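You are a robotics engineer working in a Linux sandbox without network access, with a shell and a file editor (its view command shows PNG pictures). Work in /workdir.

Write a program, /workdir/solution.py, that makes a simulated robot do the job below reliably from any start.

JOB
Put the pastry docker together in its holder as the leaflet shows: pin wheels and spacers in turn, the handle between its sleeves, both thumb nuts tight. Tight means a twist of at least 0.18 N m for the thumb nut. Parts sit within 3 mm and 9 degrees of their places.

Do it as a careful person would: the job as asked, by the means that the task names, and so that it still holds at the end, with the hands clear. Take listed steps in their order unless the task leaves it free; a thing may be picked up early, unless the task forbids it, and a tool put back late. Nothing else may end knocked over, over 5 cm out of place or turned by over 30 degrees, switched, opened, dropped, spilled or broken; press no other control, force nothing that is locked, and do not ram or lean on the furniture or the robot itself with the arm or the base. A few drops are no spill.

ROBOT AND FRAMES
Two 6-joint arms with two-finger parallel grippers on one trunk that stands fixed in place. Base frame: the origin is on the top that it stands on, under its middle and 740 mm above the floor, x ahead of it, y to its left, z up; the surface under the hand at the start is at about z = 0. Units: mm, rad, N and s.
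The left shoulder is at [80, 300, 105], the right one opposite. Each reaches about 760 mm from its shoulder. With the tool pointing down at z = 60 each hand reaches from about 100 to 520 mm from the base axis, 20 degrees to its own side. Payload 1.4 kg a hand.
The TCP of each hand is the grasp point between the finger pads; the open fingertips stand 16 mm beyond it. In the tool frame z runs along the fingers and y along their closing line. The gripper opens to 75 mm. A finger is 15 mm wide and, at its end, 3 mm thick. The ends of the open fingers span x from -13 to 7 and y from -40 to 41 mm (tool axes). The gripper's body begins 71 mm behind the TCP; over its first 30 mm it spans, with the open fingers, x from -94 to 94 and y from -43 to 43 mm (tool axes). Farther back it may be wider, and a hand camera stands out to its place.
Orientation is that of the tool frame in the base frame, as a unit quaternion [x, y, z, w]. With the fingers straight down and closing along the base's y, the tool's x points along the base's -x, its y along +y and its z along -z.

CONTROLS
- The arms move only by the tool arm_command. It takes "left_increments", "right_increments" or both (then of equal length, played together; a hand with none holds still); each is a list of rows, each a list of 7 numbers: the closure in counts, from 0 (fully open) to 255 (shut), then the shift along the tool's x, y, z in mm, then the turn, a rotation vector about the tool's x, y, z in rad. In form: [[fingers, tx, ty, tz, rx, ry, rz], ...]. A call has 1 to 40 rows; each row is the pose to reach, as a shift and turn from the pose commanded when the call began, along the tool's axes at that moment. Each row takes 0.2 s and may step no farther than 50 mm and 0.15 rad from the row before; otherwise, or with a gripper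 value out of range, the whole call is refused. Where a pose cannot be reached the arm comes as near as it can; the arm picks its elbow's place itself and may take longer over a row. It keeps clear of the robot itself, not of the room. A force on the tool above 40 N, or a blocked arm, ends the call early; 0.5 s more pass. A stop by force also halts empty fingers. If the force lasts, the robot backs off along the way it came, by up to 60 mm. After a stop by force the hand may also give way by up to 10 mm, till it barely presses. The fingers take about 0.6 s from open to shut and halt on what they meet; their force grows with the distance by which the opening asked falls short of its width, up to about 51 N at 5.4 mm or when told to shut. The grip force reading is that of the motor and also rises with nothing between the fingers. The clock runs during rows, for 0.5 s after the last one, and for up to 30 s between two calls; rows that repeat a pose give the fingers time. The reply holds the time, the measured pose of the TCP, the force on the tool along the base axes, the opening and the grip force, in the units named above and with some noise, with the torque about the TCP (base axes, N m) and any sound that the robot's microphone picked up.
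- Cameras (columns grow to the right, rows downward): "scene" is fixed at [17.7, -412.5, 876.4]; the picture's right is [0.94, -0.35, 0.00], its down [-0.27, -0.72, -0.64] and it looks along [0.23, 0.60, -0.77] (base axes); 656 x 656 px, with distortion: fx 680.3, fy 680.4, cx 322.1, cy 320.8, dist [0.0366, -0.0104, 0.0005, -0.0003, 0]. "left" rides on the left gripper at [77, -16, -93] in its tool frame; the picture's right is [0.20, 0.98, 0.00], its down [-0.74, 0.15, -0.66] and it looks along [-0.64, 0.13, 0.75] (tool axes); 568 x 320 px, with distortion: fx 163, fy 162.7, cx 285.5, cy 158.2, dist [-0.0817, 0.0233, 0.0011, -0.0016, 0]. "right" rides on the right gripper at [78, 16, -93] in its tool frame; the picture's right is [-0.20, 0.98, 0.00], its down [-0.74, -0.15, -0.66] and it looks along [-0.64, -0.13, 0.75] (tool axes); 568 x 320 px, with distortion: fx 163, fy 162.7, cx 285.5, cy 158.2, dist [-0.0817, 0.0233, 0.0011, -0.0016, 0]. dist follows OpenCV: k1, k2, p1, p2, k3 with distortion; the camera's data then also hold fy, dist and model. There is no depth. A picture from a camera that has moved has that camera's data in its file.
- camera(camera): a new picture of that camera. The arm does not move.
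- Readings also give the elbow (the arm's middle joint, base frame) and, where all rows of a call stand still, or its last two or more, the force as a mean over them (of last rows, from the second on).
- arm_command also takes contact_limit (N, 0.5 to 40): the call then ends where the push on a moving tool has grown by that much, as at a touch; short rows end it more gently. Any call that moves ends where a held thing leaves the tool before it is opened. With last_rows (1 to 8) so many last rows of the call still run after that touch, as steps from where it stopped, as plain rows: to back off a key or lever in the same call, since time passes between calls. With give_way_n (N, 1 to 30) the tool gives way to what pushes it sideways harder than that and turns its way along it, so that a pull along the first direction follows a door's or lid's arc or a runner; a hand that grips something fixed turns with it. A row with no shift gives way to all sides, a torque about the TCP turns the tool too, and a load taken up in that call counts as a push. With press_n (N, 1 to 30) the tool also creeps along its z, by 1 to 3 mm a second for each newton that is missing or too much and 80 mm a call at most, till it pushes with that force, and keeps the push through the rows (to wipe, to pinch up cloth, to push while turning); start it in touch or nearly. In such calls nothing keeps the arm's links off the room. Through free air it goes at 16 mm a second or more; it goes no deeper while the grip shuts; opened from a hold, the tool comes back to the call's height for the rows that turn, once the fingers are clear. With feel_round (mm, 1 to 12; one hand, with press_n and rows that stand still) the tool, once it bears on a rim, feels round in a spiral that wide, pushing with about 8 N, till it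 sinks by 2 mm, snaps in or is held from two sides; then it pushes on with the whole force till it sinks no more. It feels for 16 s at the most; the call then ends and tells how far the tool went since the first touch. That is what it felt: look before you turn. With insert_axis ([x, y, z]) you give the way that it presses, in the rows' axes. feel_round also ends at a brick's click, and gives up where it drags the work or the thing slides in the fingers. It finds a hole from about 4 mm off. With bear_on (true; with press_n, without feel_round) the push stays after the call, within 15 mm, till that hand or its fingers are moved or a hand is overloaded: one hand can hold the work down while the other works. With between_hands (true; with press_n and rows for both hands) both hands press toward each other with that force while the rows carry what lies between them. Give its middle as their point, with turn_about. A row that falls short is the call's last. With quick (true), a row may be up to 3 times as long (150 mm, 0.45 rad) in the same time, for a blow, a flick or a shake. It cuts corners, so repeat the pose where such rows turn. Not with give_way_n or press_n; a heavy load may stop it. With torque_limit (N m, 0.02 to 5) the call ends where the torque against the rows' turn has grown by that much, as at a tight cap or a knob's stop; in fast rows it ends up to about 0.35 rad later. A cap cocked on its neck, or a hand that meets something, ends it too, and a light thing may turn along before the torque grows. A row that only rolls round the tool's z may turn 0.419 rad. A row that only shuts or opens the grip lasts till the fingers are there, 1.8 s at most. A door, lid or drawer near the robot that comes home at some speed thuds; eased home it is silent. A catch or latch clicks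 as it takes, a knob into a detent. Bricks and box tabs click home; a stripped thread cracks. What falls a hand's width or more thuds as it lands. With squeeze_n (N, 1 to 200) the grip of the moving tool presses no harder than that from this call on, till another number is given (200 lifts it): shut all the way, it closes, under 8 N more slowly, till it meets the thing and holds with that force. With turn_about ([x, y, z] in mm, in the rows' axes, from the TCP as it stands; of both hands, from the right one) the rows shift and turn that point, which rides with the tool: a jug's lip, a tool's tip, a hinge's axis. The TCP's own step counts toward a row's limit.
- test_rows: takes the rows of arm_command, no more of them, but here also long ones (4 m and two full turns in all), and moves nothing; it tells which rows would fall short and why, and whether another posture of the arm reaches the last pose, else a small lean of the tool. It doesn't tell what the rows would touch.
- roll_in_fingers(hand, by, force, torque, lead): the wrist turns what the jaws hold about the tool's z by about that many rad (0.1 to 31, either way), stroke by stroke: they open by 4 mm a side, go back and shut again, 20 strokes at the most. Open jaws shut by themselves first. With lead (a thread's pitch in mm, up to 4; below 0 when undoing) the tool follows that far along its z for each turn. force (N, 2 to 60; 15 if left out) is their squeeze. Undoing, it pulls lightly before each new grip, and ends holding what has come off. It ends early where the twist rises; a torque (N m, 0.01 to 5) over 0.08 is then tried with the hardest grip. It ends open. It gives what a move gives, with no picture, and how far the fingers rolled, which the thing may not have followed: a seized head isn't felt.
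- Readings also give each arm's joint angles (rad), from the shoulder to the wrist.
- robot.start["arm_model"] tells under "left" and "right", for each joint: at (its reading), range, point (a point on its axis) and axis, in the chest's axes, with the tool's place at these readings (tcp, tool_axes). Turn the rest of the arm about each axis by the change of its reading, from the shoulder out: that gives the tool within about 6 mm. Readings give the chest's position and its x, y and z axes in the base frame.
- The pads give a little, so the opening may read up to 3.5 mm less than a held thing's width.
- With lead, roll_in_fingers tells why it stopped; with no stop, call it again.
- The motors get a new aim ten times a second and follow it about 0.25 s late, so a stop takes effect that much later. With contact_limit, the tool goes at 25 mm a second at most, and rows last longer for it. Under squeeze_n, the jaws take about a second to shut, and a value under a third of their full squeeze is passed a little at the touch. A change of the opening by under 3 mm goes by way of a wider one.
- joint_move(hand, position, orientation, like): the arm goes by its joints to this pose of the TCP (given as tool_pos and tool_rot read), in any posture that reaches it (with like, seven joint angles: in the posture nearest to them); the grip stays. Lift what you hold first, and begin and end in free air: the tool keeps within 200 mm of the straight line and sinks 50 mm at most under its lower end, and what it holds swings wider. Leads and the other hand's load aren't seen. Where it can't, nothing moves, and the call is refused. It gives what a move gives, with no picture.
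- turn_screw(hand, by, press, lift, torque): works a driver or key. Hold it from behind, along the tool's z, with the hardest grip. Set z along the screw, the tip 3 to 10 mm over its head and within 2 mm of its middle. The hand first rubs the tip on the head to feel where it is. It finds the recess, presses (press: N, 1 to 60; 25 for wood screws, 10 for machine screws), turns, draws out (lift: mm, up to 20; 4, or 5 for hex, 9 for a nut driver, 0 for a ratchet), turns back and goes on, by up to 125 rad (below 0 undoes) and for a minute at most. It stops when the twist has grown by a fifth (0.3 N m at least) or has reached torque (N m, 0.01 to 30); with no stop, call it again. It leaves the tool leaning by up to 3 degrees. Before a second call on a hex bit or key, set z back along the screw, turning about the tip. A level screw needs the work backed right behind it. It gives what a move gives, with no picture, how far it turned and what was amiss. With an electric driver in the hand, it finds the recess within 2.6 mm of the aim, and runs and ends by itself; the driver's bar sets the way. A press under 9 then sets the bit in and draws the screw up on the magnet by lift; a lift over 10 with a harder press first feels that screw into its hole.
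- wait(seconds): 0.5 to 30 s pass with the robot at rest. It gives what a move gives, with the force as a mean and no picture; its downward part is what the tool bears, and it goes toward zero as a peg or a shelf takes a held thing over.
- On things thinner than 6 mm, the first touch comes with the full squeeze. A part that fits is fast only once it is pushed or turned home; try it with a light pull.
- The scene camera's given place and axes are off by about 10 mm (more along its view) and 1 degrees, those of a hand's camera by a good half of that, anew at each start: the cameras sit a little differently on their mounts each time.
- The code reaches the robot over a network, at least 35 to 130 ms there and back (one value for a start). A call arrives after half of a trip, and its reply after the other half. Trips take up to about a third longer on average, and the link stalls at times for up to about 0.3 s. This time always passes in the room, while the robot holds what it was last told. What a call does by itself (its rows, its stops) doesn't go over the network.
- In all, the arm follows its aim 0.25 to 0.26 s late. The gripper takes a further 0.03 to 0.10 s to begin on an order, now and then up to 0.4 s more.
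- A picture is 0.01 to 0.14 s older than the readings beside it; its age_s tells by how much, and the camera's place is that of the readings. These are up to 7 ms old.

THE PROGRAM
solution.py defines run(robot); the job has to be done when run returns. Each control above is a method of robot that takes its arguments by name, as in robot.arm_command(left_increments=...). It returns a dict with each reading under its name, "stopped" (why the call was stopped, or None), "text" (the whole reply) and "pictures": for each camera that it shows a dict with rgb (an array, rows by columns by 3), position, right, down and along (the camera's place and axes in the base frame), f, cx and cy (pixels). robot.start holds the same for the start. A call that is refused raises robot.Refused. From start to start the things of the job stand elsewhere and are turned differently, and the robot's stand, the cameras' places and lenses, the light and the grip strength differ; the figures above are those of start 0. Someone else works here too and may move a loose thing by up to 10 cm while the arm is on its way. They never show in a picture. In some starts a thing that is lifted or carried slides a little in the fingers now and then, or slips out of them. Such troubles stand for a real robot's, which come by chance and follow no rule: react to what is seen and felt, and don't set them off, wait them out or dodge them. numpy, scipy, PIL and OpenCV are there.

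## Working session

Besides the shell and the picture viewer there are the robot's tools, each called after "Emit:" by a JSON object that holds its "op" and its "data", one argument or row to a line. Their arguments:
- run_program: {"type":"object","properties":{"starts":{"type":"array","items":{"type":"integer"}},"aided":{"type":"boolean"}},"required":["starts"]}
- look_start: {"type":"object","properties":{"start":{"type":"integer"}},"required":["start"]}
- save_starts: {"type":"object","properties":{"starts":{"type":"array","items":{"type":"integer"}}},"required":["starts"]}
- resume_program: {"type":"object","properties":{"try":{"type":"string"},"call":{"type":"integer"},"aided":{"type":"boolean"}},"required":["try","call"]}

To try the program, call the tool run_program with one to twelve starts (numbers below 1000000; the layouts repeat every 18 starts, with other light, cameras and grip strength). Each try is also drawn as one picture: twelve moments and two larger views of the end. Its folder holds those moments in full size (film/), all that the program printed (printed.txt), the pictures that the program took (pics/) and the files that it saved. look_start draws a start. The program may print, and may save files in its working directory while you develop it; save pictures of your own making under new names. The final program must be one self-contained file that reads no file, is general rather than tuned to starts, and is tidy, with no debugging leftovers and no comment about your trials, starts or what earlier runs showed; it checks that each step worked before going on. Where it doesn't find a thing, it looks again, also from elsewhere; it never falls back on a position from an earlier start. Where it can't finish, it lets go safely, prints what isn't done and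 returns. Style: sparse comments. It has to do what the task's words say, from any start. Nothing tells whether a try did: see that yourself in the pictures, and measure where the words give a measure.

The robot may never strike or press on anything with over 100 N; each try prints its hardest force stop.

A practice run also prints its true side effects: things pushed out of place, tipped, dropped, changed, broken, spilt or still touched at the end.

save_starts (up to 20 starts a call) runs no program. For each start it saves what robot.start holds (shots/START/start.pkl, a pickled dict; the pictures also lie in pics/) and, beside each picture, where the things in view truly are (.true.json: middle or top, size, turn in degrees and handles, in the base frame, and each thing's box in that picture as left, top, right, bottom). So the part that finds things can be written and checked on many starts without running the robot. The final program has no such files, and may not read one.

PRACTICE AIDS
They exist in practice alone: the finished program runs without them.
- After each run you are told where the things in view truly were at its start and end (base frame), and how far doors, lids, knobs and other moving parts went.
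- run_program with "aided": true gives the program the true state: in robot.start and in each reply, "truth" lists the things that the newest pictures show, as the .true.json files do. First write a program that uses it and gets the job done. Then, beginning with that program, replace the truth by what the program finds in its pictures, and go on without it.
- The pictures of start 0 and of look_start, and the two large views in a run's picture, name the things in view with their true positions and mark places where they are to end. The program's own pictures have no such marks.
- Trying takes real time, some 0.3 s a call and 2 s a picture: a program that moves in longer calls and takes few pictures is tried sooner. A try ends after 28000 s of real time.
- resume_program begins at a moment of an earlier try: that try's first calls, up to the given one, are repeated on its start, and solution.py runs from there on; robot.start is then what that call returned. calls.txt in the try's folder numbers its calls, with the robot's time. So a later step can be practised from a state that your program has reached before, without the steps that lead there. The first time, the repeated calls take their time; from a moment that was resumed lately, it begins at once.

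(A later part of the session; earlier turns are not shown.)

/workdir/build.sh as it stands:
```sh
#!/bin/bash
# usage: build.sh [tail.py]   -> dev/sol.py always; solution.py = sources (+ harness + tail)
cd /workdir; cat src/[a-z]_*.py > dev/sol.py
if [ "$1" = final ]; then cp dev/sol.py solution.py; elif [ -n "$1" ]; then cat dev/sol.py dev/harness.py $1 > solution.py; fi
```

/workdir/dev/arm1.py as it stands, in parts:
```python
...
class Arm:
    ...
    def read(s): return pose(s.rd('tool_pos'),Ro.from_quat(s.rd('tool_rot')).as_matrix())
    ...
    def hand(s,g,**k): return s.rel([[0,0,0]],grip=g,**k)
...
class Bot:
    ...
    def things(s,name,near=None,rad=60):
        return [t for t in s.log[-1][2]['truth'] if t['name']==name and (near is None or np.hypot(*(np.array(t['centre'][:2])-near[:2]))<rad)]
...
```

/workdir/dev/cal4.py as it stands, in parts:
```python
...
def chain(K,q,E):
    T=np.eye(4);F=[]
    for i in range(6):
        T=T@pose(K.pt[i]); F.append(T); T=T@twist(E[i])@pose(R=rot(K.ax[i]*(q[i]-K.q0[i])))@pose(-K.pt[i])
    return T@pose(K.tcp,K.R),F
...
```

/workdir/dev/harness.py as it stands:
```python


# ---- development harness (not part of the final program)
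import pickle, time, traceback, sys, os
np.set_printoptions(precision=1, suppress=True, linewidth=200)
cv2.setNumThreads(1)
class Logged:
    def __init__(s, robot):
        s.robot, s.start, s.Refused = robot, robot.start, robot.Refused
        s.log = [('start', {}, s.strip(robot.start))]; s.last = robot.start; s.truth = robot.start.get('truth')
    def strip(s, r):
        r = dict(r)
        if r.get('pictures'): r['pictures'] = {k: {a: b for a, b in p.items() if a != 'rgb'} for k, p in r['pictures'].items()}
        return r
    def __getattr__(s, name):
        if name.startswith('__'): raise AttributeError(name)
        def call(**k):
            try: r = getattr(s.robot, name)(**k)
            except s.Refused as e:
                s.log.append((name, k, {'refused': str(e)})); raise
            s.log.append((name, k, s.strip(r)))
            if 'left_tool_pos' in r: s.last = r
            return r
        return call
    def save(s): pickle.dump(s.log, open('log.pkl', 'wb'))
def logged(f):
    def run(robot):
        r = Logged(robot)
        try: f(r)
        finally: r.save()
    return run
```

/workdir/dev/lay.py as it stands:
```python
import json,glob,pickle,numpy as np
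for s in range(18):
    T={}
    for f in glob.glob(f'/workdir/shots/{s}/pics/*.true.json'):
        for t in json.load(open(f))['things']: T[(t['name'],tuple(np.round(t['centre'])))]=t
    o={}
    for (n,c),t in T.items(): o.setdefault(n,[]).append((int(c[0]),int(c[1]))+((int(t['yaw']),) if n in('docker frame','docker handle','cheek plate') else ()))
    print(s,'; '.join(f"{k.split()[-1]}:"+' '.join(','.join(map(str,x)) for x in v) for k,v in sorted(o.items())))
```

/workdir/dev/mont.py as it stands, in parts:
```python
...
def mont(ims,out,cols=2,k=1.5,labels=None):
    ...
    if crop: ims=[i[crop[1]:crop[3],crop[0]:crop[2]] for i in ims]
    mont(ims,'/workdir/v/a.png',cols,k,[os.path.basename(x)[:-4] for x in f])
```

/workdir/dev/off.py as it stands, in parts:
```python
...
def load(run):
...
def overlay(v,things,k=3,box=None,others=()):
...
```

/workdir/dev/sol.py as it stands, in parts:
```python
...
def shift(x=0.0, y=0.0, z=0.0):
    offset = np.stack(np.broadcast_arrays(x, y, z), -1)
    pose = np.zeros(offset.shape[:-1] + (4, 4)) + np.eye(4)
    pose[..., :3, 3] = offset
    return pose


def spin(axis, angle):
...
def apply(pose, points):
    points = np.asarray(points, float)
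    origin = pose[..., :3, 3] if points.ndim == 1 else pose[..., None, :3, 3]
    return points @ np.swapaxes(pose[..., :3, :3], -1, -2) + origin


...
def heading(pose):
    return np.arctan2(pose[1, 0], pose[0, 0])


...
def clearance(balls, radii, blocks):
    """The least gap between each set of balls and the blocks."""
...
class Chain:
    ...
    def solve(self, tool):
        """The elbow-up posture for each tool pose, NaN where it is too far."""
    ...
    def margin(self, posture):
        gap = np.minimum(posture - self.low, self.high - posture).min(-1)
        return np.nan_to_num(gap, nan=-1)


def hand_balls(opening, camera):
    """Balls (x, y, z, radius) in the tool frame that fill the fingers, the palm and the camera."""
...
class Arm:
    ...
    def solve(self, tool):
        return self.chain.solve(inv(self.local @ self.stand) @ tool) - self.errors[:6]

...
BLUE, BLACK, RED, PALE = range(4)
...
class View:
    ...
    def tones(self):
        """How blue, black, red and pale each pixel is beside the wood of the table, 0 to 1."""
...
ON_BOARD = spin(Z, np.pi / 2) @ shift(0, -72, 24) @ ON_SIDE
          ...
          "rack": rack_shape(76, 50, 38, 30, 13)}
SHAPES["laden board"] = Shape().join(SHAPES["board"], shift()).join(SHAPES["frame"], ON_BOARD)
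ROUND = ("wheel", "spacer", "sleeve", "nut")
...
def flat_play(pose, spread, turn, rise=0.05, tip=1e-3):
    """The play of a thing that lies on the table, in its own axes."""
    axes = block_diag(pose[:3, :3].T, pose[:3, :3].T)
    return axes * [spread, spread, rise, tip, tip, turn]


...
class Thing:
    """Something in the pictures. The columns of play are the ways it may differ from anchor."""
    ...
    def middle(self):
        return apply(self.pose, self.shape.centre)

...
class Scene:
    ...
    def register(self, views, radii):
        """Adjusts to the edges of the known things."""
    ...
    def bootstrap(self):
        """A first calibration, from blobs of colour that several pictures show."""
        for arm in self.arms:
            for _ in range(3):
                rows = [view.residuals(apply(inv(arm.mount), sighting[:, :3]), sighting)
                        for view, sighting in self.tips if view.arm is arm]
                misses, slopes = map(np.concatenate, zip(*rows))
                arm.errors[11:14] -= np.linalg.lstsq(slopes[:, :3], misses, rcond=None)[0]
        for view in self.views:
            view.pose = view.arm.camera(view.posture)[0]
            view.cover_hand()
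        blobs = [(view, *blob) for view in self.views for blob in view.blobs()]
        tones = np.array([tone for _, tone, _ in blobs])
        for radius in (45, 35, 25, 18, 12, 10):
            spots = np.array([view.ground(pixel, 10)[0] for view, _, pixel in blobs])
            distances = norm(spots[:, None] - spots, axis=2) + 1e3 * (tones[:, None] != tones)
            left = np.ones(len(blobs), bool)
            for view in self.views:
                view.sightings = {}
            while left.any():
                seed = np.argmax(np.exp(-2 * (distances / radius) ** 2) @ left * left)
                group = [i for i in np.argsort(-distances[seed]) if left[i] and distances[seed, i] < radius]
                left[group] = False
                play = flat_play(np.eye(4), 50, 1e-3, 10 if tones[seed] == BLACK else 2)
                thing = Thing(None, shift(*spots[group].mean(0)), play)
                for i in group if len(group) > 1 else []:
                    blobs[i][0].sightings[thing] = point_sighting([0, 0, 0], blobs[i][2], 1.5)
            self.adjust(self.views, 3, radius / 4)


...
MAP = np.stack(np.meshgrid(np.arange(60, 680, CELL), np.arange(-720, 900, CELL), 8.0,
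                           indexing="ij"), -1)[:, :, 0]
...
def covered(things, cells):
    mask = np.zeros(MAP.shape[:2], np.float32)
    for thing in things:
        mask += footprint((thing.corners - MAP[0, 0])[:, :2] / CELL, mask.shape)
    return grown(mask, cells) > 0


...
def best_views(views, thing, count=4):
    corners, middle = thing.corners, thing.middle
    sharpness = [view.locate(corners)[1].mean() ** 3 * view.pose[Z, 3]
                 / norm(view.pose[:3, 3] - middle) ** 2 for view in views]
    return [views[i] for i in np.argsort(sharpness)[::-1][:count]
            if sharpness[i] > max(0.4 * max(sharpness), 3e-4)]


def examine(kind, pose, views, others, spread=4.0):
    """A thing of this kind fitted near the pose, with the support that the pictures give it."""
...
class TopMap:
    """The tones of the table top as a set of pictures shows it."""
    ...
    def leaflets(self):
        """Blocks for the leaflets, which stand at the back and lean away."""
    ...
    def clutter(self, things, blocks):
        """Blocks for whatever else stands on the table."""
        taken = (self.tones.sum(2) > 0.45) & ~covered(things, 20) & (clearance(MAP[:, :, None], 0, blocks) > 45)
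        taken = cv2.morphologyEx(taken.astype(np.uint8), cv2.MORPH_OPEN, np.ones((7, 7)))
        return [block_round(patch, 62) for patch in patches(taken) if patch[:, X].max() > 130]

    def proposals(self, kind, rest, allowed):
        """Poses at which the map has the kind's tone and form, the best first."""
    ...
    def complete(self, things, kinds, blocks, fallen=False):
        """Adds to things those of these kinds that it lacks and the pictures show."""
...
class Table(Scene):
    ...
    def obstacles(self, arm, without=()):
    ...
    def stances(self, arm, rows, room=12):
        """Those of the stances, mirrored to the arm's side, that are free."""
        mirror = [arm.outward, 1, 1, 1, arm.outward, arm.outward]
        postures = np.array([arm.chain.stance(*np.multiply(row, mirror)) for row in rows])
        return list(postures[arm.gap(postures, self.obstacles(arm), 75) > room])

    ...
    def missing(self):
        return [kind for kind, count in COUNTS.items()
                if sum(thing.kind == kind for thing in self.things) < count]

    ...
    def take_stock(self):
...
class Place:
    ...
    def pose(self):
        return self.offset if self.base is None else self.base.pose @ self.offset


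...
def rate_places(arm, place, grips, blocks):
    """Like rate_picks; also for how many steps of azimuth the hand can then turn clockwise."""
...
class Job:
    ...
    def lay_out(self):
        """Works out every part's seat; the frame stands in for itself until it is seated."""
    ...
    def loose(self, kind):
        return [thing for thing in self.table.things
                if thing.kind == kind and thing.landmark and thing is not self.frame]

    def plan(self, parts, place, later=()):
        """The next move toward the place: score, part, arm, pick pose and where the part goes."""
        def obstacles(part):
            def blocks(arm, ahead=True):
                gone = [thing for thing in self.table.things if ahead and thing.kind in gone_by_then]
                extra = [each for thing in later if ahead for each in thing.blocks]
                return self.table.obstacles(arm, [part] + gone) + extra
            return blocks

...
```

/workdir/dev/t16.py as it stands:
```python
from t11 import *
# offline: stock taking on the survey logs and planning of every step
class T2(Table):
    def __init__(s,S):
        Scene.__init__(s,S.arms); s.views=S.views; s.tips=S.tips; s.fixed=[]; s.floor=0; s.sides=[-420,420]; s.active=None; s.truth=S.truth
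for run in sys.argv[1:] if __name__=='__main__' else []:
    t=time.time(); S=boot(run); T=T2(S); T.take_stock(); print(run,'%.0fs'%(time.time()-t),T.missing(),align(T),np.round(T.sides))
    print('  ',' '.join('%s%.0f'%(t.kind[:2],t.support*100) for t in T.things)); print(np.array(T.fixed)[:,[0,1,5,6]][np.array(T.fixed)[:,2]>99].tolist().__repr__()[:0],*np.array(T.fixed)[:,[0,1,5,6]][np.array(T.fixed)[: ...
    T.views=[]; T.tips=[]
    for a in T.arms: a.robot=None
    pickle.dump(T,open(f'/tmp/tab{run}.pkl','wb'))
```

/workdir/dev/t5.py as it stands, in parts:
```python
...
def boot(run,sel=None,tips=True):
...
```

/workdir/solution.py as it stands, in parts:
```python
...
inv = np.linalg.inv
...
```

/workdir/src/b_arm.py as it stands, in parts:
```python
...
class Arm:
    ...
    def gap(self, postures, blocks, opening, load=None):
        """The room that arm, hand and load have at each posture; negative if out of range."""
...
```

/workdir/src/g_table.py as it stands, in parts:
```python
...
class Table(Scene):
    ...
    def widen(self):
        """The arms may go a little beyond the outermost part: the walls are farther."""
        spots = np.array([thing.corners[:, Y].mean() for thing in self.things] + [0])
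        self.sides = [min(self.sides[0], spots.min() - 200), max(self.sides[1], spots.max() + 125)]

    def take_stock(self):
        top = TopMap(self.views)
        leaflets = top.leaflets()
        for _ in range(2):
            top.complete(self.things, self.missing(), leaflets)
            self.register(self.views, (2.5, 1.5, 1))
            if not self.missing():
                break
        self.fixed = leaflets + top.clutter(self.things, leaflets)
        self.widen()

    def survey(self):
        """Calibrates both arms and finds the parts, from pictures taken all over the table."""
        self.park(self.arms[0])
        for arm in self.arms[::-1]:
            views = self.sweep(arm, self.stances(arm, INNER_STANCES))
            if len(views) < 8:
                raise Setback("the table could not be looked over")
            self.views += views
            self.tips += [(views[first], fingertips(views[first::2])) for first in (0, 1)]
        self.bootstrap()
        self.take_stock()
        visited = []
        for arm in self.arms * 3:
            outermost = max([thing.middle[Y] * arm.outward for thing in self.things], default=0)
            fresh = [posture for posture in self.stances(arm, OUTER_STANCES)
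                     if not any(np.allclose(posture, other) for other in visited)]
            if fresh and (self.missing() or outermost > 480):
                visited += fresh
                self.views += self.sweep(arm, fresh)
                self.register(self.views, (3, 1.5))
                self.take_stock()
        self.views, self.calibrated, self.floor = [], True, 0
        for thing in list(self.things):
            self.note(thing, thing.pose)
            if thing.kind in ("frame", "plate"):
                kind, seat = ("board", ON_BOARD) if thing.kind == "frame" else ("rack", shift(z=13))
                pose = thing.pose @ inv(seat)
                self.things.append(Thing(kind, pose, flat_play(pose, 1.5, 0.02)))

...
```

```bash
cd /workdir; ./build.sh; cat > dev/t17.py <<'E'
from t16 import *
run=sys.argv[1]
S=boot(run); T=T2(S); T.take_stock(); print(T.missing())
top=TopMap(T.views); lf=top.leaflets()
og=clearance(MAP[:,:,None],0,lf)>5
al=og&~covered([t for t in T.things if t.kind!='frame'],1)
print([ (x['name'],x['centre'],x['yaw']) for x in S.truth if 'frame' in x['name'] or 'board' in x['name'] or 'rest' in x['name']])
ims=[]
for spot in top.proposals('board',shift(),al)[:5]:
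    bs=[examine('laden board',spot@spin(Z,t*np.pi/2),T.views,T.things,6) for t in range(4)]
    print(spot[:2,3],np.degrees(heading(spot)),[round(b.support,2) for b in bs])
    b=max(bs,key=lambda e:e.support); f=examine('frame',b.pose@ON_BOARD,T.views,T.things,1.5); print('   ',b.pose[:3,3],np.degrees(heading(b.pose)),f.support)
    if not ims: ims=[overlay(v,[b],3,(b.middle,70)) for v in best_views(T.views,b)]
ims.append(cv2.resize((top.tones[...,PALE]*255).astype(np.uint8)[::-1,::-1,None].repeat(3,2),None,fx=1,fy=1))
mont(ims[:-1],'/workdir/v/a.png',2,1); cv2.imwrite('/workdir/v/b.png',cv2.resize(ims[-1],None,fx=2,fy=2))
E
cd dev; python3 t17.py 23.2; python3 lay.py
```

```text
['frame']
[('docker frame', [354.0, -154.0, 24.0], -178.0), ('drying board', [354.0, -161.0, 10.0], -88.0), ('small drying board', [416.0, 225.0, 7.0], -116.0)]
[ 342.5 -160. ] 90.0 [np.float64(0.5), np.float64(0.16), np.float64(0.42), np.float64(0.18)]
    [ 343.1 -164.    -0. ] 91.77660125309963 0.5216738905674888
[ 342.5 -137.5] 90.0 [np.float64(0.27), np.float64(0.13), np.float64(0.32), np.float64(0.15)]
    [ 343.4 -151.8    0. ] -87.7811523192002 0.3186240662309778
[ 245. -535.] 90.0 [np.float64(0.2), np.float64(0.2), np.float64(0.2), np.float64(0.21)]
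    [ 254.5 -529.4    0. ] -0.286356085011995 0.1669620499600123
[ 375. -560.] 90.0 [np.float64(0.18), np.float64(0.15), np.float64(0.21), np.float64(0.15)]
    [ 377.9 -563.2    0. ] -90.01491768886818 0.21025777674179968
[ 237.5 -700. ] 90.0 [np.float64(0.24), np.float64(0.25), np.float64(0.25), np.float64(0.25)]
    [ 235.5 -693.3   -0. ] -179.64989004229813 0.12456617782603413
0 plate:366,251,-86; frame:436,-133,-166; handle:163,-10,14; sleeve:383,162 357,104; wheel:204,301 190,418 195,501 373,453 299,344; ring:158,79 430,74 202,221 374,379; nut:440,170 295,47
1 plate:324,399,-77; frame:328,-9,-161; handle:119,45,-59; sleeve:259,163 436,216; wheel:170,414 116,559 219,640 209,558 346,555; ring:149,240 391,267 248,437 369,475; nut:289,298 378,208
2 plate:416,225,-116; frame:354,-154,-178; handle:125,6,89; sleeve:342,205 446,146; wheel:156,242 250,318 262,439 344,495 390,354; ring:313,567 121,590 166,467 454,350; nut:261,35 340,60
3 plate:420,105,-76; frame:439,-248,165; handle:266,-112,-99; board:437,-255; sleeve:386,-5 490,-1; wheel:196,187 264,292 290,427 369,341 369,266; ring:448,2 337,158 396,448; nut:374,-52 445,-55
4 plate:445,88,-73; frame:449,-230,180; handle:163,-154,-17; sleeve:380,19 414,-98; wheel:211,111 160,254 189,421 247,304 405,279; ring:463,191 378,79 330,463 470,374; nut:292,-46 306,-164
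5 plate:399,375,-70; coil:376,-345; frame:413,75,-175; handle:182,191,-74; sleeve:407,290 434,192; wheel:241,498 239,595 285,726 442,609 451,471; ring:82,690 383,506 151,575 248,801; nut:258,280
6 plate:403,150,-96; frame:442,-253,172; handle:290,-240,-159; board:441,-260; sleeve:430,9 371,12; wheel:266,187 139,180 266,363 436,336 362,242; ring:363,355 155,437 332,171; nut:380,-54 365,-127
7 plate:379,154,-75; frame:398,-231,179; handle:168,-160,-126; sleeve:404,67 465,-55; wheel:192,205 248,292 294,439 417,342 290,203; ring:127,113 462,49 505,362 613,338; nut:426,4 338,-61
8 plate:346,-36,-90; frame:421,-321,165; handle:144,-143,-164; sleeve:409,-47 422,-159; wheel:147,41 250,107 156,285 246,201 386,190; ring:194,-68 356,77 484,338 105,180; nut:261,-129 310,-236
9 plate:428,33,-76; frame:387,-327,176; handle:175,-352,-91; sleeve:355,-53 482,-121; wheel:175,9 249,106 243,256 350,250 364,139; ring:355,31 351,348 467,228 138,126; nut:342,-159 243,-214
10 plate:417,-83,-125; frame:458,-445,168; handle:209,-391,-151; sleeve:296,-241 428,-267; wheel:250,6 192,84 300,229 474,82 386,50; ring:500,-210 197,-122 419,225 462,0; nut:306,-295 429,-218
11 plate:468,205,-87; frame:427,-134,165; handle:161,-88,137; sleeve:385,100 385,151; wheel:233,311 211,401 204,507 452,447 353,399; ring:148,118 206,202 394,539 369,293; nut:338,84 273,47
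12 plate:372,32,-110; frame:437,-329,-180; handle:281,-251,95; sleeve:379,-50 460,-166; wheel:263,105 263,195 183,323 378,257 361,157; ring:152,52 212,-23 122,122 452,134; nut:450,-94 328,-75
13 plate:367,44,-106; frame:445,-336,173; handle:282,-271,-102; sleeve:438,4 487,-93; wheel:174,58 161,222 261,168 441,227 350,156; ring:389,-58 433,-186 212,-77 451,300; nut:275,-163 379,-216
14 plate:371,51,-91; frame:377,-295,-180; handle:273,-131,-51; sleeve:440,-10 435,-163; wheel:184,182 266,250 157,343 296,344 412,229; ring:590,279 215,78 378,450 542,330; nut:381,-106 449,-77
15 plate:446,211,-122; tin:341,-300 341,-395; frame:419,-164,180; handle:266,-43,-75; sleeve:443,91 436,14; wheel:205,229 266,336 419,454 350,314; ring:348,251 338,154 434,330; nut:352,82 255,68
16 plate:352,69,-61; frame:371,-255,151; handle:234,-116,-67; sleeve:444,-16 472,27; wheel:180,102 251,206 212,397 365,378 371,243; ring:452,334 292,361 430,157 78,73; nut:335,-20 325,-106
17 plate:417,270,-60; frame:449,-53,177; handle:168,128,-137; sleeve:330,240 350,63; wheel:186,286 156,432 221,533 350,549 248,422; ring:421,479 95,560 546,519 340,443; nut:293,143 412,154
```

```bash
cd /workdir; cat > dev/t17.py <<'E'
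from t16 import *
run=sys.argv[1]
S=boot(run); T=T2(S)
top=TopMap(T.views); lf=top.leaflets(); print(np.array(lf))
top.complete(T.things,['holder'],lf); print([(t.kind,t.middle,t.support) for t in T.things])
og=clearance(MAP[:,:,None],0,lf)>5
al=og&~covered([t for t in T.things if t.kind!='frame'],1)
ims=[]
for spot in top.proposals('board',shift(),al)[:5]:
    bs=[examine('laden board',spot@spin(Z,t*np.pi/2),T.views,T.things,6) for t in range(4)]
    print(spot[:2,3],np.degrees(heading(spot)),[round(b.support,2) for b in bs])
    b=max(bs,key=lambda e:e.support); f=examine('frame',b.pose@ON_BOARD,T.views,T.things,1.5); print('   ',b.pose[:3,3],np.degrees(heading(b.pose)),f.support)
    if not ims: ims=[overlay(v,[b],3,(b.middle,70)) for v in best_views(T.views,b)]
ims.append(cv2.resize((top.tones[...,PALE]*255).astype(np.uint8)[::-1,::-1,None].repeat(3,2),None,fx=1,fy=1))
mont(ims[:-1],'/workdir/v/a.png',2,1); cv2.imwrite('/workdir/v/b.png',cv2.resize(ims[-1],None,fx=2,fy=2))
E
cd dev; python3 t17.py 23.2
```

```text
[[ 628.5 -580.   300.     0.   150.   143.     0.     0.2]
 [ 636.   158.8  300.     0.   150.   214.2    0.     0.2]]
[('holder', array([267.5, 167.8,  11. ]), np.float64(0.5472050150582173))]
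[ 337.5 -157.5] 90.0 [np.float64(0.27), np.float64(0.16), np.float64(0.25), np.float64(0.14)]
    [ 337.4 -164.6    0. ] 91.2000262234353 0.3700643779525047
[ 245.  -532.5] 90.0 [np.float64(0.19), np.float64(0.16), np.float64(0.2), np.float64(0.16)]
    [ 252.5 -536.1   -0. ] -91.10122338576414 0.19430033247228645
[ 240. -705.] 90.0 [np.float64(0.31), np.float64(0.2), np.float64(0.29), np.float64(0.22)]
    [ 250.2 -709.4   -0. ] 91.77988350750589 0.2762652678078162
[ 375. -555.] 90.0 [np.float64(0.15), np.float64(0.14), np.float64(0.17), np.float64(0.15)]
    [ 377.7 -553.6   -0. ] -92.5709903602189 0.19598145940594555
[ 370.  -622.5] 80.0 [np.float64(0.17), np.float64(0.17), np.float64(0.17), np.float64(0.13)]
    [ 372.6 -624.9    0. ] 91.25446151582156 0.16567808004729553
```

```bash
cd /workdir; python3 - <<'E'
import re
p='src/g_table.py'; s=open(p).read()
old=s[s.index("    def take_stock(self):"):s.index("    def survey(self):")]
new='''    def take_stock(self):
        for _ in range(2):
            top = TopMap(self.views)
            leaflets = top.leaflets()
            top.complete(self.things, self.missing(), leaflets)
            self.register(self.views, (2.5, 1.5, 1))
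            if not self.missing():
                break
        self.fixed = leaflets + top.clutter(self.things, leaflets)
        self.widen()

'''
s=s.replace(old,new); open(p,'w').write(s)
E
./build.sh; cd dev; (python3 t16.py 23.2 22.0 22.1 23.3 > /tmp/o1 2>&1 &) ; python3 t16.py 23.4 23.5 23.6 23.7; sleep 5; cat /tmp/o1; cat ../shots/0/pics/000_scene.true.json | head -60
```

```text
23.4 33s [] n16 rot -1.71 scale 0.9989 org (10.9+2.5j) rms 0.53 max 0.9 [-420.  595.]
   ho70 fr64 pl87 ha77 wh72 wh68 wh66 wh63 wh50 sp86 sp68 sp61 sp58 sl79 sl77 nu87 nu81
 [ 648.5 -623.8   99.2    0. ] [668.5  31.2 214.2   0. ]
23.5 29s [] n16 rot -0.79 scale 0.9979 org (2.4-0.7j) rms 0.68 max 1.2 [-420.  930.]
   ho73 fr51 pl76 ha70 wh87 wh85 wh83 wh76 wh66 sp84 sp79 sp67 sp64 sl69 sl51 nu75 nu57
 [ 641.  -453.8  221.8    0. ] [651.  367.5 218.    0. ]
23.6 32s [] n16 rot -0.99 scale 0.9969 org (-2.8+2.1j) rms 0.86 max 1.4 [-456.  563.]
   ho77 fr57 pl84 ha79 wh87 wh81 wh72 wh72 wh66 sp94 sp93 sp91 sp68 sl66 sl58 nu85 nu77
 [ 656.  -628.8   94.2    0. ] [671.  127.5 215.5   0. ]
23.7 32s [] n16 rot -0.71 scale 0.9971 org (2.3+0.1j) rms 0.79 max 1.5 [-420.  569.]
   ho83 fr60 pl72 ha72 wh80 wh79 wh77 wh77 wh74 sp90 sp79 sp74 sp63 sl82 sl68 nu89 nu87
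 [ 648.5 -627.5   95.5    0. ] [663.5  82.5 213.    0. ]
{"time_s": 0.0, "things": [{"name": "docker frame", "centre": [436.0, -133.0, 24.0], "size": [86.0, 30.0, 158.0], "yaw": -166.0, "tilt": 90, "foot_top_z": [9.0, 39.0], "box": [498, 449, 598, 516]}, {"name": "pin wheel", "centre": [204.0, 301.0, 7.0], "size": [54.0, 54.0, 14.0], "yaw": 81.0, "tilt": 0, "foot_top_z": [0.0, 14.0], "box": [277, 312, 308, 339]}, {"name": "spacer ring", "centre": [158.0, 79.0, 6.0], "size": [22.0, 22.0, 12.0], "yaw": 11.0, "tilt": 0, "foot_top_z": [0.0, 12.0], "box": [302, 435, 317, 452]}, {"name": "pin wheel", "centre": [190.0, 418.0, 7.0], "size": [54.0, 54.0, 14.0], "yaw": 96.0, "tilt": 0, "foot_top_z": [0.0, 14.0], "box": [249, 268, 280, 293]}, {"name": "spacer ring", "centre": [430.0, 74.0, 6.0], "size": [22.0, 22.0, 12.0], "yaw": 5.0, "tilt": 0, "foot_top_z": [0.0, 12.0], "box": [469, 386, 485, 402]}, {"name": "pin wheel", "centre": [195.0, 501.0, 7.0], "size": [54.0, 54.0, 14.0], "yaw": 175.0, "tilt": 0, "foot_top_z": [0.0, 14.0], "box": [255, 242, 269, 261]}, {"name": "spacer ring", "centre": [202.0, 221.0, 6.0], "size": [22.0, 22.0, 12.0], "yaw": 117.0, "tilt": 0, "foot_top_z": [0.0, 12.0], "box": [300, 354, 314, 370]}, {"name": "pin wheel", "centre": [373.0, 453.0, 7.0], "size": [54.0, 54.0, 14.0], "yaw": 157.0, "tilt": 0, "foot_top_z": [0.0, 14.0], "box": [339, 233, 368, 255]}, {"name": "spacer ring", "centre": [374.0, 379.0, 6.0], "size": [22.0, 22.0, 12.0], "yaw": -115.0, "tilt": 0, "foot_top_z": [0.0, 12.0], "box": [362, 264, 375, 276]}, {"name": "pin wheel", "centre": [299.0, 344.0, 7.0], "size": [54.0, 54.0, 14.0], "yaw": -176.0, "tilt": 0, "foot_top_z": [0.0, 14.0], "box": [321, 281, 352, 306]}, {"name": "long sleeve", "centre": [383.0, 162.0, 24.0], "size": [23.0, 23.0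, 48.0], "yaw": -84.0, "tilt": 0, "foot_top_z": [0.0, 48.0], "box": [417, 337, 435, 367]}, {"name": "long sleeve", "centre": [357.0, 104.0, 24.0], "size": [23.0, 23.0, 48.0], "yaw": 107.0, "tilt": 0, "foot_top_z": [0.0, 48.0], "box": [417, 370, 436, 400]}, {"name": "docker handle", "centre": [163.0, -10.0, 12.0], "size": [142.0, 25.0, 25.0], "yaw": 14.0, "tilt": 0, "foot_top_z": [0.0, 25.0], "box": [285, 462, 379, 530]}, {"name": "cheek plate", "centre": [366.0, 251.0, 16.0], "size": [86.0, 30.0, 5.0], "yaw": -86.0, "tilt": 0, "foot_top_z": [13.0, 18.0], "box": [375, 299, 412, 339]}, {"name": "thumb nut", "centre": [440.0, 170.0, 7.0], "size": [26.0, 26.0, 14.0], "yaw": 52.0, "tilt": 0, "foot_top_z": [0.0, 14.0], "box": [446, 337, 463, 354]}, {"name": "thumb nut", "centre": [295.0, 47.0, 7.0], "size": [26.0, 26.0, 14.0], "yaw": 59.0, "tilt": 0, "foot_top_z": [0.0, 14.0], "box": [395, 424, 413, 443]}]}
```

```bash
cd /workdir; cat /tmp/o1; cat > dev/t18.py <<'E'
from t16 import *
import __main__; __main__.T2=T2
def table(run):
    T=pickle.load(open(f'/tmp/tab{run}.pkl','rb'))
    T.calibrated=True
    for thing in list(T.things):
        if thing.kind in ("frame", "plate"):
            kind, seat = ("board", ON_BOARD) if thing.kind == "frame" else ("rack", shift(z=13))
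            pose = thing.pose @ inv(seat)
            T.things.append(Thing(kind, pose, flat_play(pose, 1.5, 0.02)))
    for a in T.arms:
        free = T.stances(a, [(swing, 170, 340, 10, 0, 0) for swing in range(60, -21, -20)]); a.rest=free[0]
    J=Job.__new__(Job); J.table=T; J.arms=T.arms; J.lay_out(); return J
def desc(arm,tool):
    q=arm.solve(tool); return '%s tilt%.0f q%s'%(arm.side[0],np.degrees(np.arccos(-tool[2,2])),np.degrees(q).round().astype(int))
if __name__=='__main__':
  for run in sys.argv[1:]:
    J=table(run); T=J.table; print(run,'holder',J.places[0].pose[:2,3],[len(T.stances(a,INNER_STANCES)) for a in T.arms],[np.degrees(a.rest[0]).round() for a in T.arms])
    t=time.time()
    for part in [thing for kind in WIDTHS for thing in J.loose(kind) if kind != "frame"]:
        last = max(i for i, place in enumerate(J.places) if place.kind == part.kind)
        later = [Thing(place.kind, place.pose, None) for place in J.places[:last]]
        try:
            _, arm, tool, stop = J.plan([part], J.places[last], later)
            if stop.base is None: print('  room:',part.kind,part.middle,'->',stop.pose[:2,3],desc(arm,tool)); part.pose=stop.pose
        except Setback as e: print('  room FAIL',part.kind,part.middle,e)
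    print('  make_room %.0fs'%(time.time()-t))
    for place in J.places:
        for k in range(3):
            t=time.time()
            try: part,arm,tool,stop=J.plan(J.loose(place.kind),place)
            except Setback as e: print('  FAIL',place.kind,e); break
            T.active=arm; hold=inv(part.pose)@tool
            sc,tools,strokes=rate_places(arm,stop,hold[None] if part.kind not in ROUND else (spin(Z,np.arctan2(hold[X,Y],hold[Y,Y]))@hold)[None],T.obstacles(arm,[part]))
            b=sc[0].argmax()
            print('  %-6s %s %s | %s %.0f st%d %s %.1fs'%(place.kind,part.middle[:2].round(),desc(arm,tool),desc(arm,tools[0,b]),sc[0,b],strokes[0,b],'' if stop is place else 'RELAY %s'%stop.pose[:2,3],time.time()-t))
            part.pose=stop.pose
            if stop is place:
                part.landmark=False; break
E
cd dev; python3 t18.py 23.2 23.5
```

```text
23.2 40s ['frame'] n15 rot -0.12 scale 0.9986 org (11.5+2.1j) rms 0.49 max 0.9 [-420.  713.]
   ho55 pl67 ha66 wh76 wh75 wh71 wh60 wh57 sp69 sp67 sp66 sp51 sl63 sl58 nu79 nu66
 [ 628.5 -580.   143.     0. ] [641.  160.  215.5   0. ]
22.0 32s [] n16 rot -0.29 scale 0.9999 org (-4.7+1.5j) rms 0.39 max 0.7 [-420.  626.]
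   ho68 fr59 pl71 ha68 wh84 wh79 wh78 wh78 wh77 sp91 sp85 sp84 sp82 sl86 sl79 nu87 nu82
 [ 646.  -577.5  145.5    0. ] [683.5 213.8 216.8   0. ]
22.1 33s [] n16 rot 1.87 scale 0.9985 org (-9.4-0.4j) rms 0.51 max 1.0 [-420.  758.]
   ho79 fr49 pl85 ha54 wh91 wh88 wh87 wh85 wh83 sp92 sp90 sp86 sp80 sl82 sl74 nu84 nu83
 [ 578.5 -515.   208.     0. ] [658.5 291.2 216.8   0. ]
23.3 30s [] n16 rot 0.58 scale 0.9977 org (4.1+1.7j) rms 0.64 max 1.2 [-425.  568.]
   ho72 fr64 pl89 ha81 wh86 wh77 wh72 wh67 wh66 sp88 sp88 sp84 sp74 sl76 sl67 nu87 nu85
 [ 628.5 -633.8   89.2    0. ] [681.  133.8 216.8   0. ]
23.2 holder [268.8 168.5] [13, 13] [np.float64(60.0), np.float64(0.0)]
  room: wheel [144.  240.2   7. ] -> [350. 135.] l tilt12 q[-17 -12  53 -33  -3  30]
  room: nut [249.4  33.    7. ] -> [260. -45.] l tilt24 q[-55   5  35 -66   3   7]
  room: nut [328.1  58.4   7. ] -> [350.  90.] r tilt24 q[ 52  29   3 -59   3   4]
  room: handle [113.    3.5  12.2] -> [201.  45.] r tilt23 q[ 71   4  34 -58  18  12]
  make_room 7sTraceback (most recent call last):
  File "/workdir/dev/t18.py", line 31, in <module>
    try: part,arm,tool,stop=J.plan(J.loose(place.kind),place)
                            ~~~~~~^^^^^^^^^^^^^^^^^^^^^^^^^^^
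  File "/workdir/dev/sol.py", line 1434, in plan
    best = max(options, key=lambda option: option[0])
ValueError: max() iterable argument is empty
```

```bash
cd /workdir; cat > dev/t17.py <<'E'
from t16 import *
run=sys.argv[1]
S=boot(run); T=T2(S)
for ps in range(2):
  top=TopMap(T.views); lf=top.leaflets()
  og=clearance(MAP[:,:,None],0,lf)>5
  al=og&~covered([t for t in T.things if t.kind!='frame'],1)
  ims=[]
  for spot in top.proposals('board',shift(),al)[:2]:
    bs=[examine('laden board',spot@spin(Z,t*np.pi/2),T.views,T.things,6) for t in range(4)]
    print(spot[:2,3],np.degrees(heading(spot)),[round(b.support,2) for b in bs])
    b=max(bs,key=lambda e:e.support); f=examine('frame',b.pose@ON_BOARD,T.views,T.things,1.5); print('   ',b.pose[:3,3],np.degrees(heading(b.pose)),f.support)
    b=examine('laden board',b.pose,T.views,T.things,6);f=examine('frame',b.pose@ON_BOARD,T.views,T.things,1.5); print('   ',b.support,b.pose[:3,3],np.degrees(heading(b.pose)),f.support)
    if not ims: ims=[overlay(v,[b],3,(b.middle,70)) for v in best_views(T.views,b)]
  top.complete(T.things,[k for k in T.missing() if k!='frame'],lf); T.register(T.views,(2.5,1.5,1))
mont(ims,'/workdir/v/a.png',2,1)
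E
cd dev; python3 t17.py 23.2
```

```text
[ 337.5 -157.5] 90.0 [np.float64(0.27), np.float64(0.16), np.float64(0.25), np.float64(0.14)]
    [ 337.4 -164.6    0. ] 91.2000262234353 0.3700643779525047
    0.2949764085026881 [ 337.2 -164.6    0. ] 91.50725723298434 0.32552193821839887
[267.5 170. ] 50.0 [np.float64(0.13), np.float64(0.09), np.float64(0.11), np.float64(0.08)]
    [270.8 174.7  -0. ] 55.844093825299105 0.12084057401611882
    0.1199737469796333 [270.5 172.   -0. ] 63.47466255021141 0.13162646357241725
[ 342.5 -162.5] 90.0 [np.float64(0.43), np.float64(0.18), np.float64(0.34), np.float64(0.16)]
    [ 342.4 -163.7   -0. ] 91.50601618432933 0.4101002502659358
    0.42257279795998237 [ 342.7 -163.7   -0.1] 91.30241299565847 0.4064756216620289
[ 342.5 -137.5] 90.0 [np.float64(0.28), np.float64(0.15), np.float64(0.31), np.float64(0.14)]
    [ 342.8 -151.9   -0. ] -88.78377678937439 0.2700528391711575
    0.23424971474521475 [ 343.8 -153.    -0. ] -87.97710762167254 0.2881503229913892
```

```bash
cd /workdir; python3 - <<'E'
p='src/g_table.py'; s=open(p).read()
s=s.replace('''        for _ in range(2):
            top = TopMap(self.views)''','''        for _ in range(3):
            top = TopMap(self.views)''').replace("self.register(self.views, (2.5, 1.5, 1))\n            if not","self.register(self.views, (2.5, 2, 1.5, 1))\n            if not")
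open(p,'w').write(s)
E
./build.sh; cd dev; (python3 t16.py 23.2 > /tmp/o1 2>&1 &) ; python3 t18.py 23.5 22.0; cat /tmp/o1
```

```text
23.5 holder [273.2 374.5] [13, 13] [np.float64(60.0), np.float64(0.0)]
  room FAIL nut [252. 284.   7.] no way was found to take the nut
  room FAIL nut [263.8 175.9   6.9] no way was found to take the nut
  room: handle [176.3 193.6  12.2] -> [263.3  93.3] l tilt19 q[-46   6  38 -28  -3 -31]
  room FAIL plate [391.4 380.8  15.5] no way was found to take the plate
  make_room 62s
  FAIL frame no way was found to take the frame
  wheel  [432. 616.] l tilt24 q[ 39  37 -10 -53   2   0] | l tilt24 q[ 23 -19  49 -56   4   6] 19 st0  0.8s
  spacer [ 70. 692.] l tilt24 q[ 87  17  20 -63   2   1] | l tilt24 q[ 23 -20  47 -52   4   6] 19 st0  0.7s
  wheel  [272. 732.] l tilt24 q[ 63  35  -7 -54   1  -3] | l tilt24 q[ 23 -21  44 -49   4   6] 19 st0  0.5s
  spacer [140. 578.] l tilt24 q[ 72  -5  44 -66   3   2] | l tilt24 q[ 23 -21  41 -46   4   6] 19 st0  0.5s
  wheel  [232. 502.] l tilt24 q[ 48 -10  49 -65   2   1] | l tilt24 q[ 23 -22  39 -43   4   6] 19 st0  0.5s
  spacer [234. 805.] l tilt24 q[ 69  49 -30 -45   3   4] | l tilt24 q[ 23 -22  36 -40   4   6] 19 st0  0.3s
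  wheel  [228. 599.] l tilt24 q[ 60   7  32 -66   0  -5] | l tilt24 q[ 23 -22  33 -37   4   6] 19 st0  0.3s
  spacer [373. 512.] l tilt24 q[ 34  15  22 -62  -8 -22] | l tilt24 q[ 23 -21  30 -34   4   6] 19 st0  0.1s
  wheel  [443. 478.] l tilt32 q[ 23  18  22 -74   2   0] | l tilt32 q[ 22 -29  34 -38   5   6] 19 st0  0.2s
  sleeve [400. 296.] l tilt24 q[ -2   6  30 -62   2   3] | l tilt24 q[ 10 -25  49 -50   3   4] 19 st0  0.7s
  handle [305. 135.] l tilt13 q[-43  20  15 -25  -4 -93] | l tilt13 q[  7 -24  41 -31   4  83] 13 st0  0.1s
  sleeve [430. 198.] l tilt24 q[-14  16  17 -57 -11 -28] | l tilt24 q[ 10 -25  33 -33   3   4] 19 st0  0.4s
  FAIL plate no way was found to take the plate
  nut    [264. 176.] l tilt32 q[-46   4  36 -32  31 110] | l tilt32 q[ 12 -18  20 -20  29  59] 23 st7  0.4s
  FAIL nut no way was found to take the nut
22.0 holder [284.9 169.9] [13, 13] [np.float64(60.0), np.float64(0.0)]
  room: nut [444.1 170.5   7. ] -> [215.  45.] l tilt24 q[-20  21  15 -59   5  11]
  room: nut [299.6  46.8   7. ] -> [350.   0.] r tilt24 q[ 56  24  11 -57  -3  -3]
  make_room 5s
  FAIL frame no way was found to take the frame
  wheel  [302. 344.] l tilt24 q[ 10 -13  52 -61   1   2] | l tilt24 q[-24 -16  47 -54  -2  -5] 19 st0  0.5s
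  spacer [377. 380.] l tilt24 q[ 14   5  36 -63   0  -1] | l tilt24 q[-24 -17  45 -50  -2  -5] 19 st0  0.5s
  wheel  [376. 453.] l tilt24 q[ 25  10  30 -62   2   4] | l tilt24 q[-24 -18  42 -47  -2  -6] 19 st0  0.5s
  spacer [434.  75.] l tilt24 q[-31  27   7 -56  -1  -1] | l tilt24 q[-24 -18  39 -44  -2  -6] 19 st0  0.6s
  wheel  [197. 501.] l tilt24 q[ 56 -14  53 -61  -3  -8] | l tilt24 q[-24 -19  37 -41  -3  -6] 19 st0  0.3s
  spacer [163.  78.] l tilt24 q[-66 -14  52 -61   3   8] | l tilt24 q[-24 -19  34 -38  -3  -6] 19 st0  0.4s
  wheel  [192. 418.] l tilt24 q[ 35 -30  61 -49  15  36] | l tilt24 q[-24 -19  31 -35  -3  -6] 19 st0  0.3s
  spacer [206. 220.] l tilt32 q[-42 -42  67 -49  21  38] | l tilt32 q[-23 -26  35 -39  -4  -6] 19 st0  0.2s
  wheel  [207. 301.] l tilt24 q[-10 -36  63 -40  19  52] | l tilt24 q[-24 -18  25 -29  -3  -6] 19 st0  0.1s
  sleeve [361. 104.] l tilt24 q[-35  10  25 -57   8  18] | l tilt24 q[-36 -10  39 -52   2   6] 19 st0  0.6s
  handle [167. -10.] l tilt13 q[-69  27   4 -20   6  83] | l tilt13 q[-51   4  17 -32   6 -40] 14 st0  0.1s
  sleeve [387. 162.] l tilt24 q[-20  12  23 -52 -15 -37] | l tilt24 q[-36 -12  24 -35   2   5] 19 st0  0.4s
  plate  [370. 252.] l tilt24 q[ -4  11  24 -37 -24 -81] | l tilt24 q[-24  -7  11 -13 -22 -64] 9 st0  0.1s
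  FAIL nut no way was found to take the nut
  nut    [215.  45.] r tilt40 q[ 78  21  18 -47 -40 -74] | r tilt40 q[ 56  32 -33 -26  28  42] 7 st3  0.5s
23.2 36s [] n16 rot -0.09 scale 0.9987 org (11.9+2.2j) rms 0.49 max 0.9 [-420.  713.]
   ho55 pl67 ha66 wh76 wh75 wh71 wh60 wh57 sp69 sp67 sp66 sp51 sl63 sl58 nu79 nu66 fr44
 [ 628.5 -580.   143.     0. ] [641.  160.  215.5   0. ]
```

```bash
cd /workdir; ls -t dev/*.py | tail -60 | head -60 | tr '\n' ' '; grep -ln "torque_limit" dev/*.py; cat dev/e12.py | head -70
```

```text
dev/sol.py dev/t17.py dev/t18.py dev/t16.py dev/t15.py dev/t14.py dev/t11.py dev/t13.py dev/t12.py dev/t5.py dev/t10.py dev/off.py dev/t9.py dev/t6.py dev/t8.py dev/t7.py dev/t4.py dev/t3.py dev/t2.py dev/mont.py dev/d1.py dev/harness.py dev/t1.py dev/ortho0.py dev/e14.py dev/e13.py dev/e12.py dev/arm1.py dev/e11.py dev/e10.py dev/e9.py dev/e8.py dev/e7.py dev/e6.py dev/e5.py dev/e4.py dev/e3.py dev/e2.py dev/e1.py dev/lay.py dev/p4.py dev/cal4.py dev/fing1.py dev/fing0.py dev/cal3.py dev/ba2.py dev/ba.py dev/p3.py dev/crops.py dev/cal2.py dev/cal1.py dev/vis0.py dev/p2.py dev/probe_lib.py dev/kin0.py dev/p1.py dev/e12.py
dev/e13.py
dev/sol.py
import sys; sys.path.insert(0,'/workdir/dev')
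from arm1 import *
A=np.array([280.9,-58,0])
@main
def run(b):
    L,R=b.L,b.R
    L.rel([[0,0,30]]); L.go(pose([200,150,190],aim(-40,25)),joint=True)
    R.go(pose([250,-250,170],aim(20,20)),joint=True)
    P=[450,-94]; G=pose([0,0,7],aim(0,30))@pose([-1,0,-10.5]); H0=pose([*P,0],Rz(10)); T=H0@G
    R.go(pose([420,-200,140],aim(10,30)),joint=True)
    R.go(up(T,70),grip=90,say=False); R.go(up(T,8),say=False); R.settle(up(T,8),.8,2); R.go(T,say=False); R.settle(T,.6,3); R.hand(255); b.cam('right'); b.tell('thumb nut',P)
    G=inv(H0)@R.true(); R.go(up(T,100)); b.cam('right'); b.tell('thumb nut',P)
    R.go(pose([400,-150,200],aim(20,30)),joint=True)
    at=lambda z,a:pose(A+[0,0,z],Rz(R.az(A)+a))@G
    R.go(at(178,50)); R.go(at(168,50),say=False); R.settle(at(168,50),.4); b.cam('right'); b.tell('thumb nut',A)
    L.go(pose([200,30,165],aim(-50,55)),joint=True,grip=0); b.cam('left'); b.tell('thumb nut',A)
    ax=list(map(float,R.true()[:3,:3].T@[0,0,-1]))
    R.rel([[0,0,0]]*5,press_n=3,insert_axis=ax); b.cam('left'); b.tell('thumb nut',A); b.tell('docker frame')
    pickle.dump(G,open('/workdir/dev/G.pkl','wb'))
    def turn(a0,a1,z,z1,step=8,**k):
        n=int(abs(a1-a0)/step)+1; Q=[R.qq()]
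        for i in range(n): Q.append(R.solve(at(z+(z1-z)*(i+1)/n,a0+(a1-a0)*(i+1)/n),Q[-1]))
        R.play([pose(*R.K.fk(q)) for q in Q[1:]],0,**k); R.say(at(z1,a1)); print('    torque',R.rd('wrist_torque')*100,np.degrees(rv(R.true()[:3,:3]@at(z1,a1)[:3,:3].T)))
    z=(R.true()@inv(G))[2,3]; ax=list(map(float,R.true()[:3,:3].T@[0,0,-1]))
    turn(50,-55,z,z,press_n=2,insert_axis=ax); b.cam('left'); b.tell('thumb nut',A[:2]+[-20,0]); z=160
    for i in range(18):
        R.hand(135); turn(-55,55,z+1,z+1,step=24,quick=True); R.settle(at(z,55),1.,1); R.hand(255,squeeze_n=15)
        turn(55,-55,z,z-.4,torque_limit=.25); z=max(154,z-.38); b.cam('left'); b.tell('thumb nut',A[:2]+[-20,0]); b.tell('docker frame')
        if b.log[-2][2]['stopped']: break
```

```bash
cd /workdir; cat > dev/t19.py <<'E'
from t18 import *
J=table(sys.argv[1]); T=J.table
fr=J.loose('frame')[0]; costs,grips=map(np.array,zip(*GRIPS['frame']))
for arm in T.arms:
    for nm,tools,hs in(('pick',fr.pose@grips,[65,30,0]),('place',J.places[0].pose@grips,J.places[0].heights)):
        for tool in tools:
            q=arm.solve(shift(z=np.array(hs))@tool); hand=hand_balls(32,arm.drawn_mount[:3,3])
            print(arm.side,nm,tool[:3,3],np.degrees(q[0]).round(),np.degrees(q[-1]).round(),'m',np.degrees(arm.chain.margin(q)).round(),'low %.1f'%(apply(tool,hand[:,:3])[:,2]-hand[:,3]).min(),arm.gap(q,T.obstacles(arm,[fr]),32))
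E
cd dev; python3 t19.py 22.0
```

```text
left pick [ 411.1 -124.9   28.5] [-52.  nan  nan  nan  10. 158.] [-52.  nan  nan  nan  10. 159.] m [-57. -57. -57.] low 13.0 [-50. -50. -50.]
left pick [ 411.3 -125.4   27.9] [-53.  nan  nan  nan  12. 160.] [-53.  nan  nan  nan  12. 160.] m [-57. -57. -57.] low 13.0 [-50. -50. -50.]
left pick [ 411.4 -125.8   27.3] [-53.  nan  nan  nan  14. 163.] [-54.  nan  nan  nan  14. 163.] m [-57. -57. -57.] low 13.0 [-50. -50. -50.]
left pick [ 411.5 -126.2   26.6] [-54.  nan  nan  nan  16. 165.] [-54.  nan  nan  nan  16. 165.] m [-57. -57. -57.] low 12.4 [-50. -50. -50.]
left place [280.5 141.8  71.4] [ -72.  -21.   71.  -82.   59. -126.] [ -72.  -11.   75.  -95.   59. -126.] m [-8. -8. -8.] low 16.9 [-50. -50. -50.]
left place [281.1 141.8  71.9] [ -70.  -23.   66.  -70.   52. -123.] [ -70.  -16.   71.  -81.   52. -123.] m [-5. -5. -5.] low 27.9 [-50. -50. -50.]
left place [281.7 141.8  72.4] [ -67.  -25.   61.  -60.   45. -123.] [ -68.  -19.   67.  -71.   45. -122.] m [-5. -4. -4.] low 39.3 [-50. -50. -50.]
left place [282.4 141.8  72.7] [ -64.  -25.   57.  -53.   38. -123.] [ -64.  -21.   62.  -62.   38. -123.] m [-5. -5. -5.] low 50.9 [-50. -50. -50.]
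right pick [ 411.1 -124.9   28.5] [ 22.  25. -10. -17.  24.  82.] [ 22.  28.   2. -31.  24.  82.] m [15. 22. 29.] low 13.0 [60.  28.6  8.5]
right pick [ 411.3 -125.4   27.9] [ 19.  25.  -8. -17.  31.  85.] [ 19.  28.   3. -31.  31.  85.] m [15. 23. 29.] low 13.0 [60.  28.   8.4]
right pick [ 411.4 -125.8   27.3] [ 16.  26.  -7. -17.  38.  89.] [ 16.  29.   4. -31.  38.  89.] m [15. 23. 29.] low 13.0 [60.  27.5  8.4]
right pick [ 411.5 -126.2   26.6] [ 13.  27.  -6. -16.  45.  93.] [ 13.  30.   4. -30.  45.  93.] m [14. 22. 25.] low 12.6 [52.  27.2  8.6]
right place [280.5 141.8  71.4] [ 84.  41.  -6. -48. -65. 105.] [ 84.  44.  -3. -53. -65. 105.] m [13. 13. 13.] low 16.9 [-21.6 -21.6 -21.6]
right place [281.1 141.8  71.9] [ 83.  40.  -9. -41. -58. 104.] [ 83.  43.  -6. -47. -58. 104.] m [14. 14. 14.] low 27.9 [-18.5 -18.6 -18.6]
right place [281.7 141.8  72.4] [ 82.  40. -13. -35. -51. 104.] [ 82.  42.  -9. -41. -51. 103.] m [14. 14. 15.] low 39.3 [-13.5 -13.5 -13.5]
right place [282.4 141.8  72.7] [ 80.  39. -17. -30. -44. 104.] [ 80.  41. -13. -36. -44. 104.] m [14. 14. 14.] low 50.9 [-6.1 -6.1 -6.2]
```

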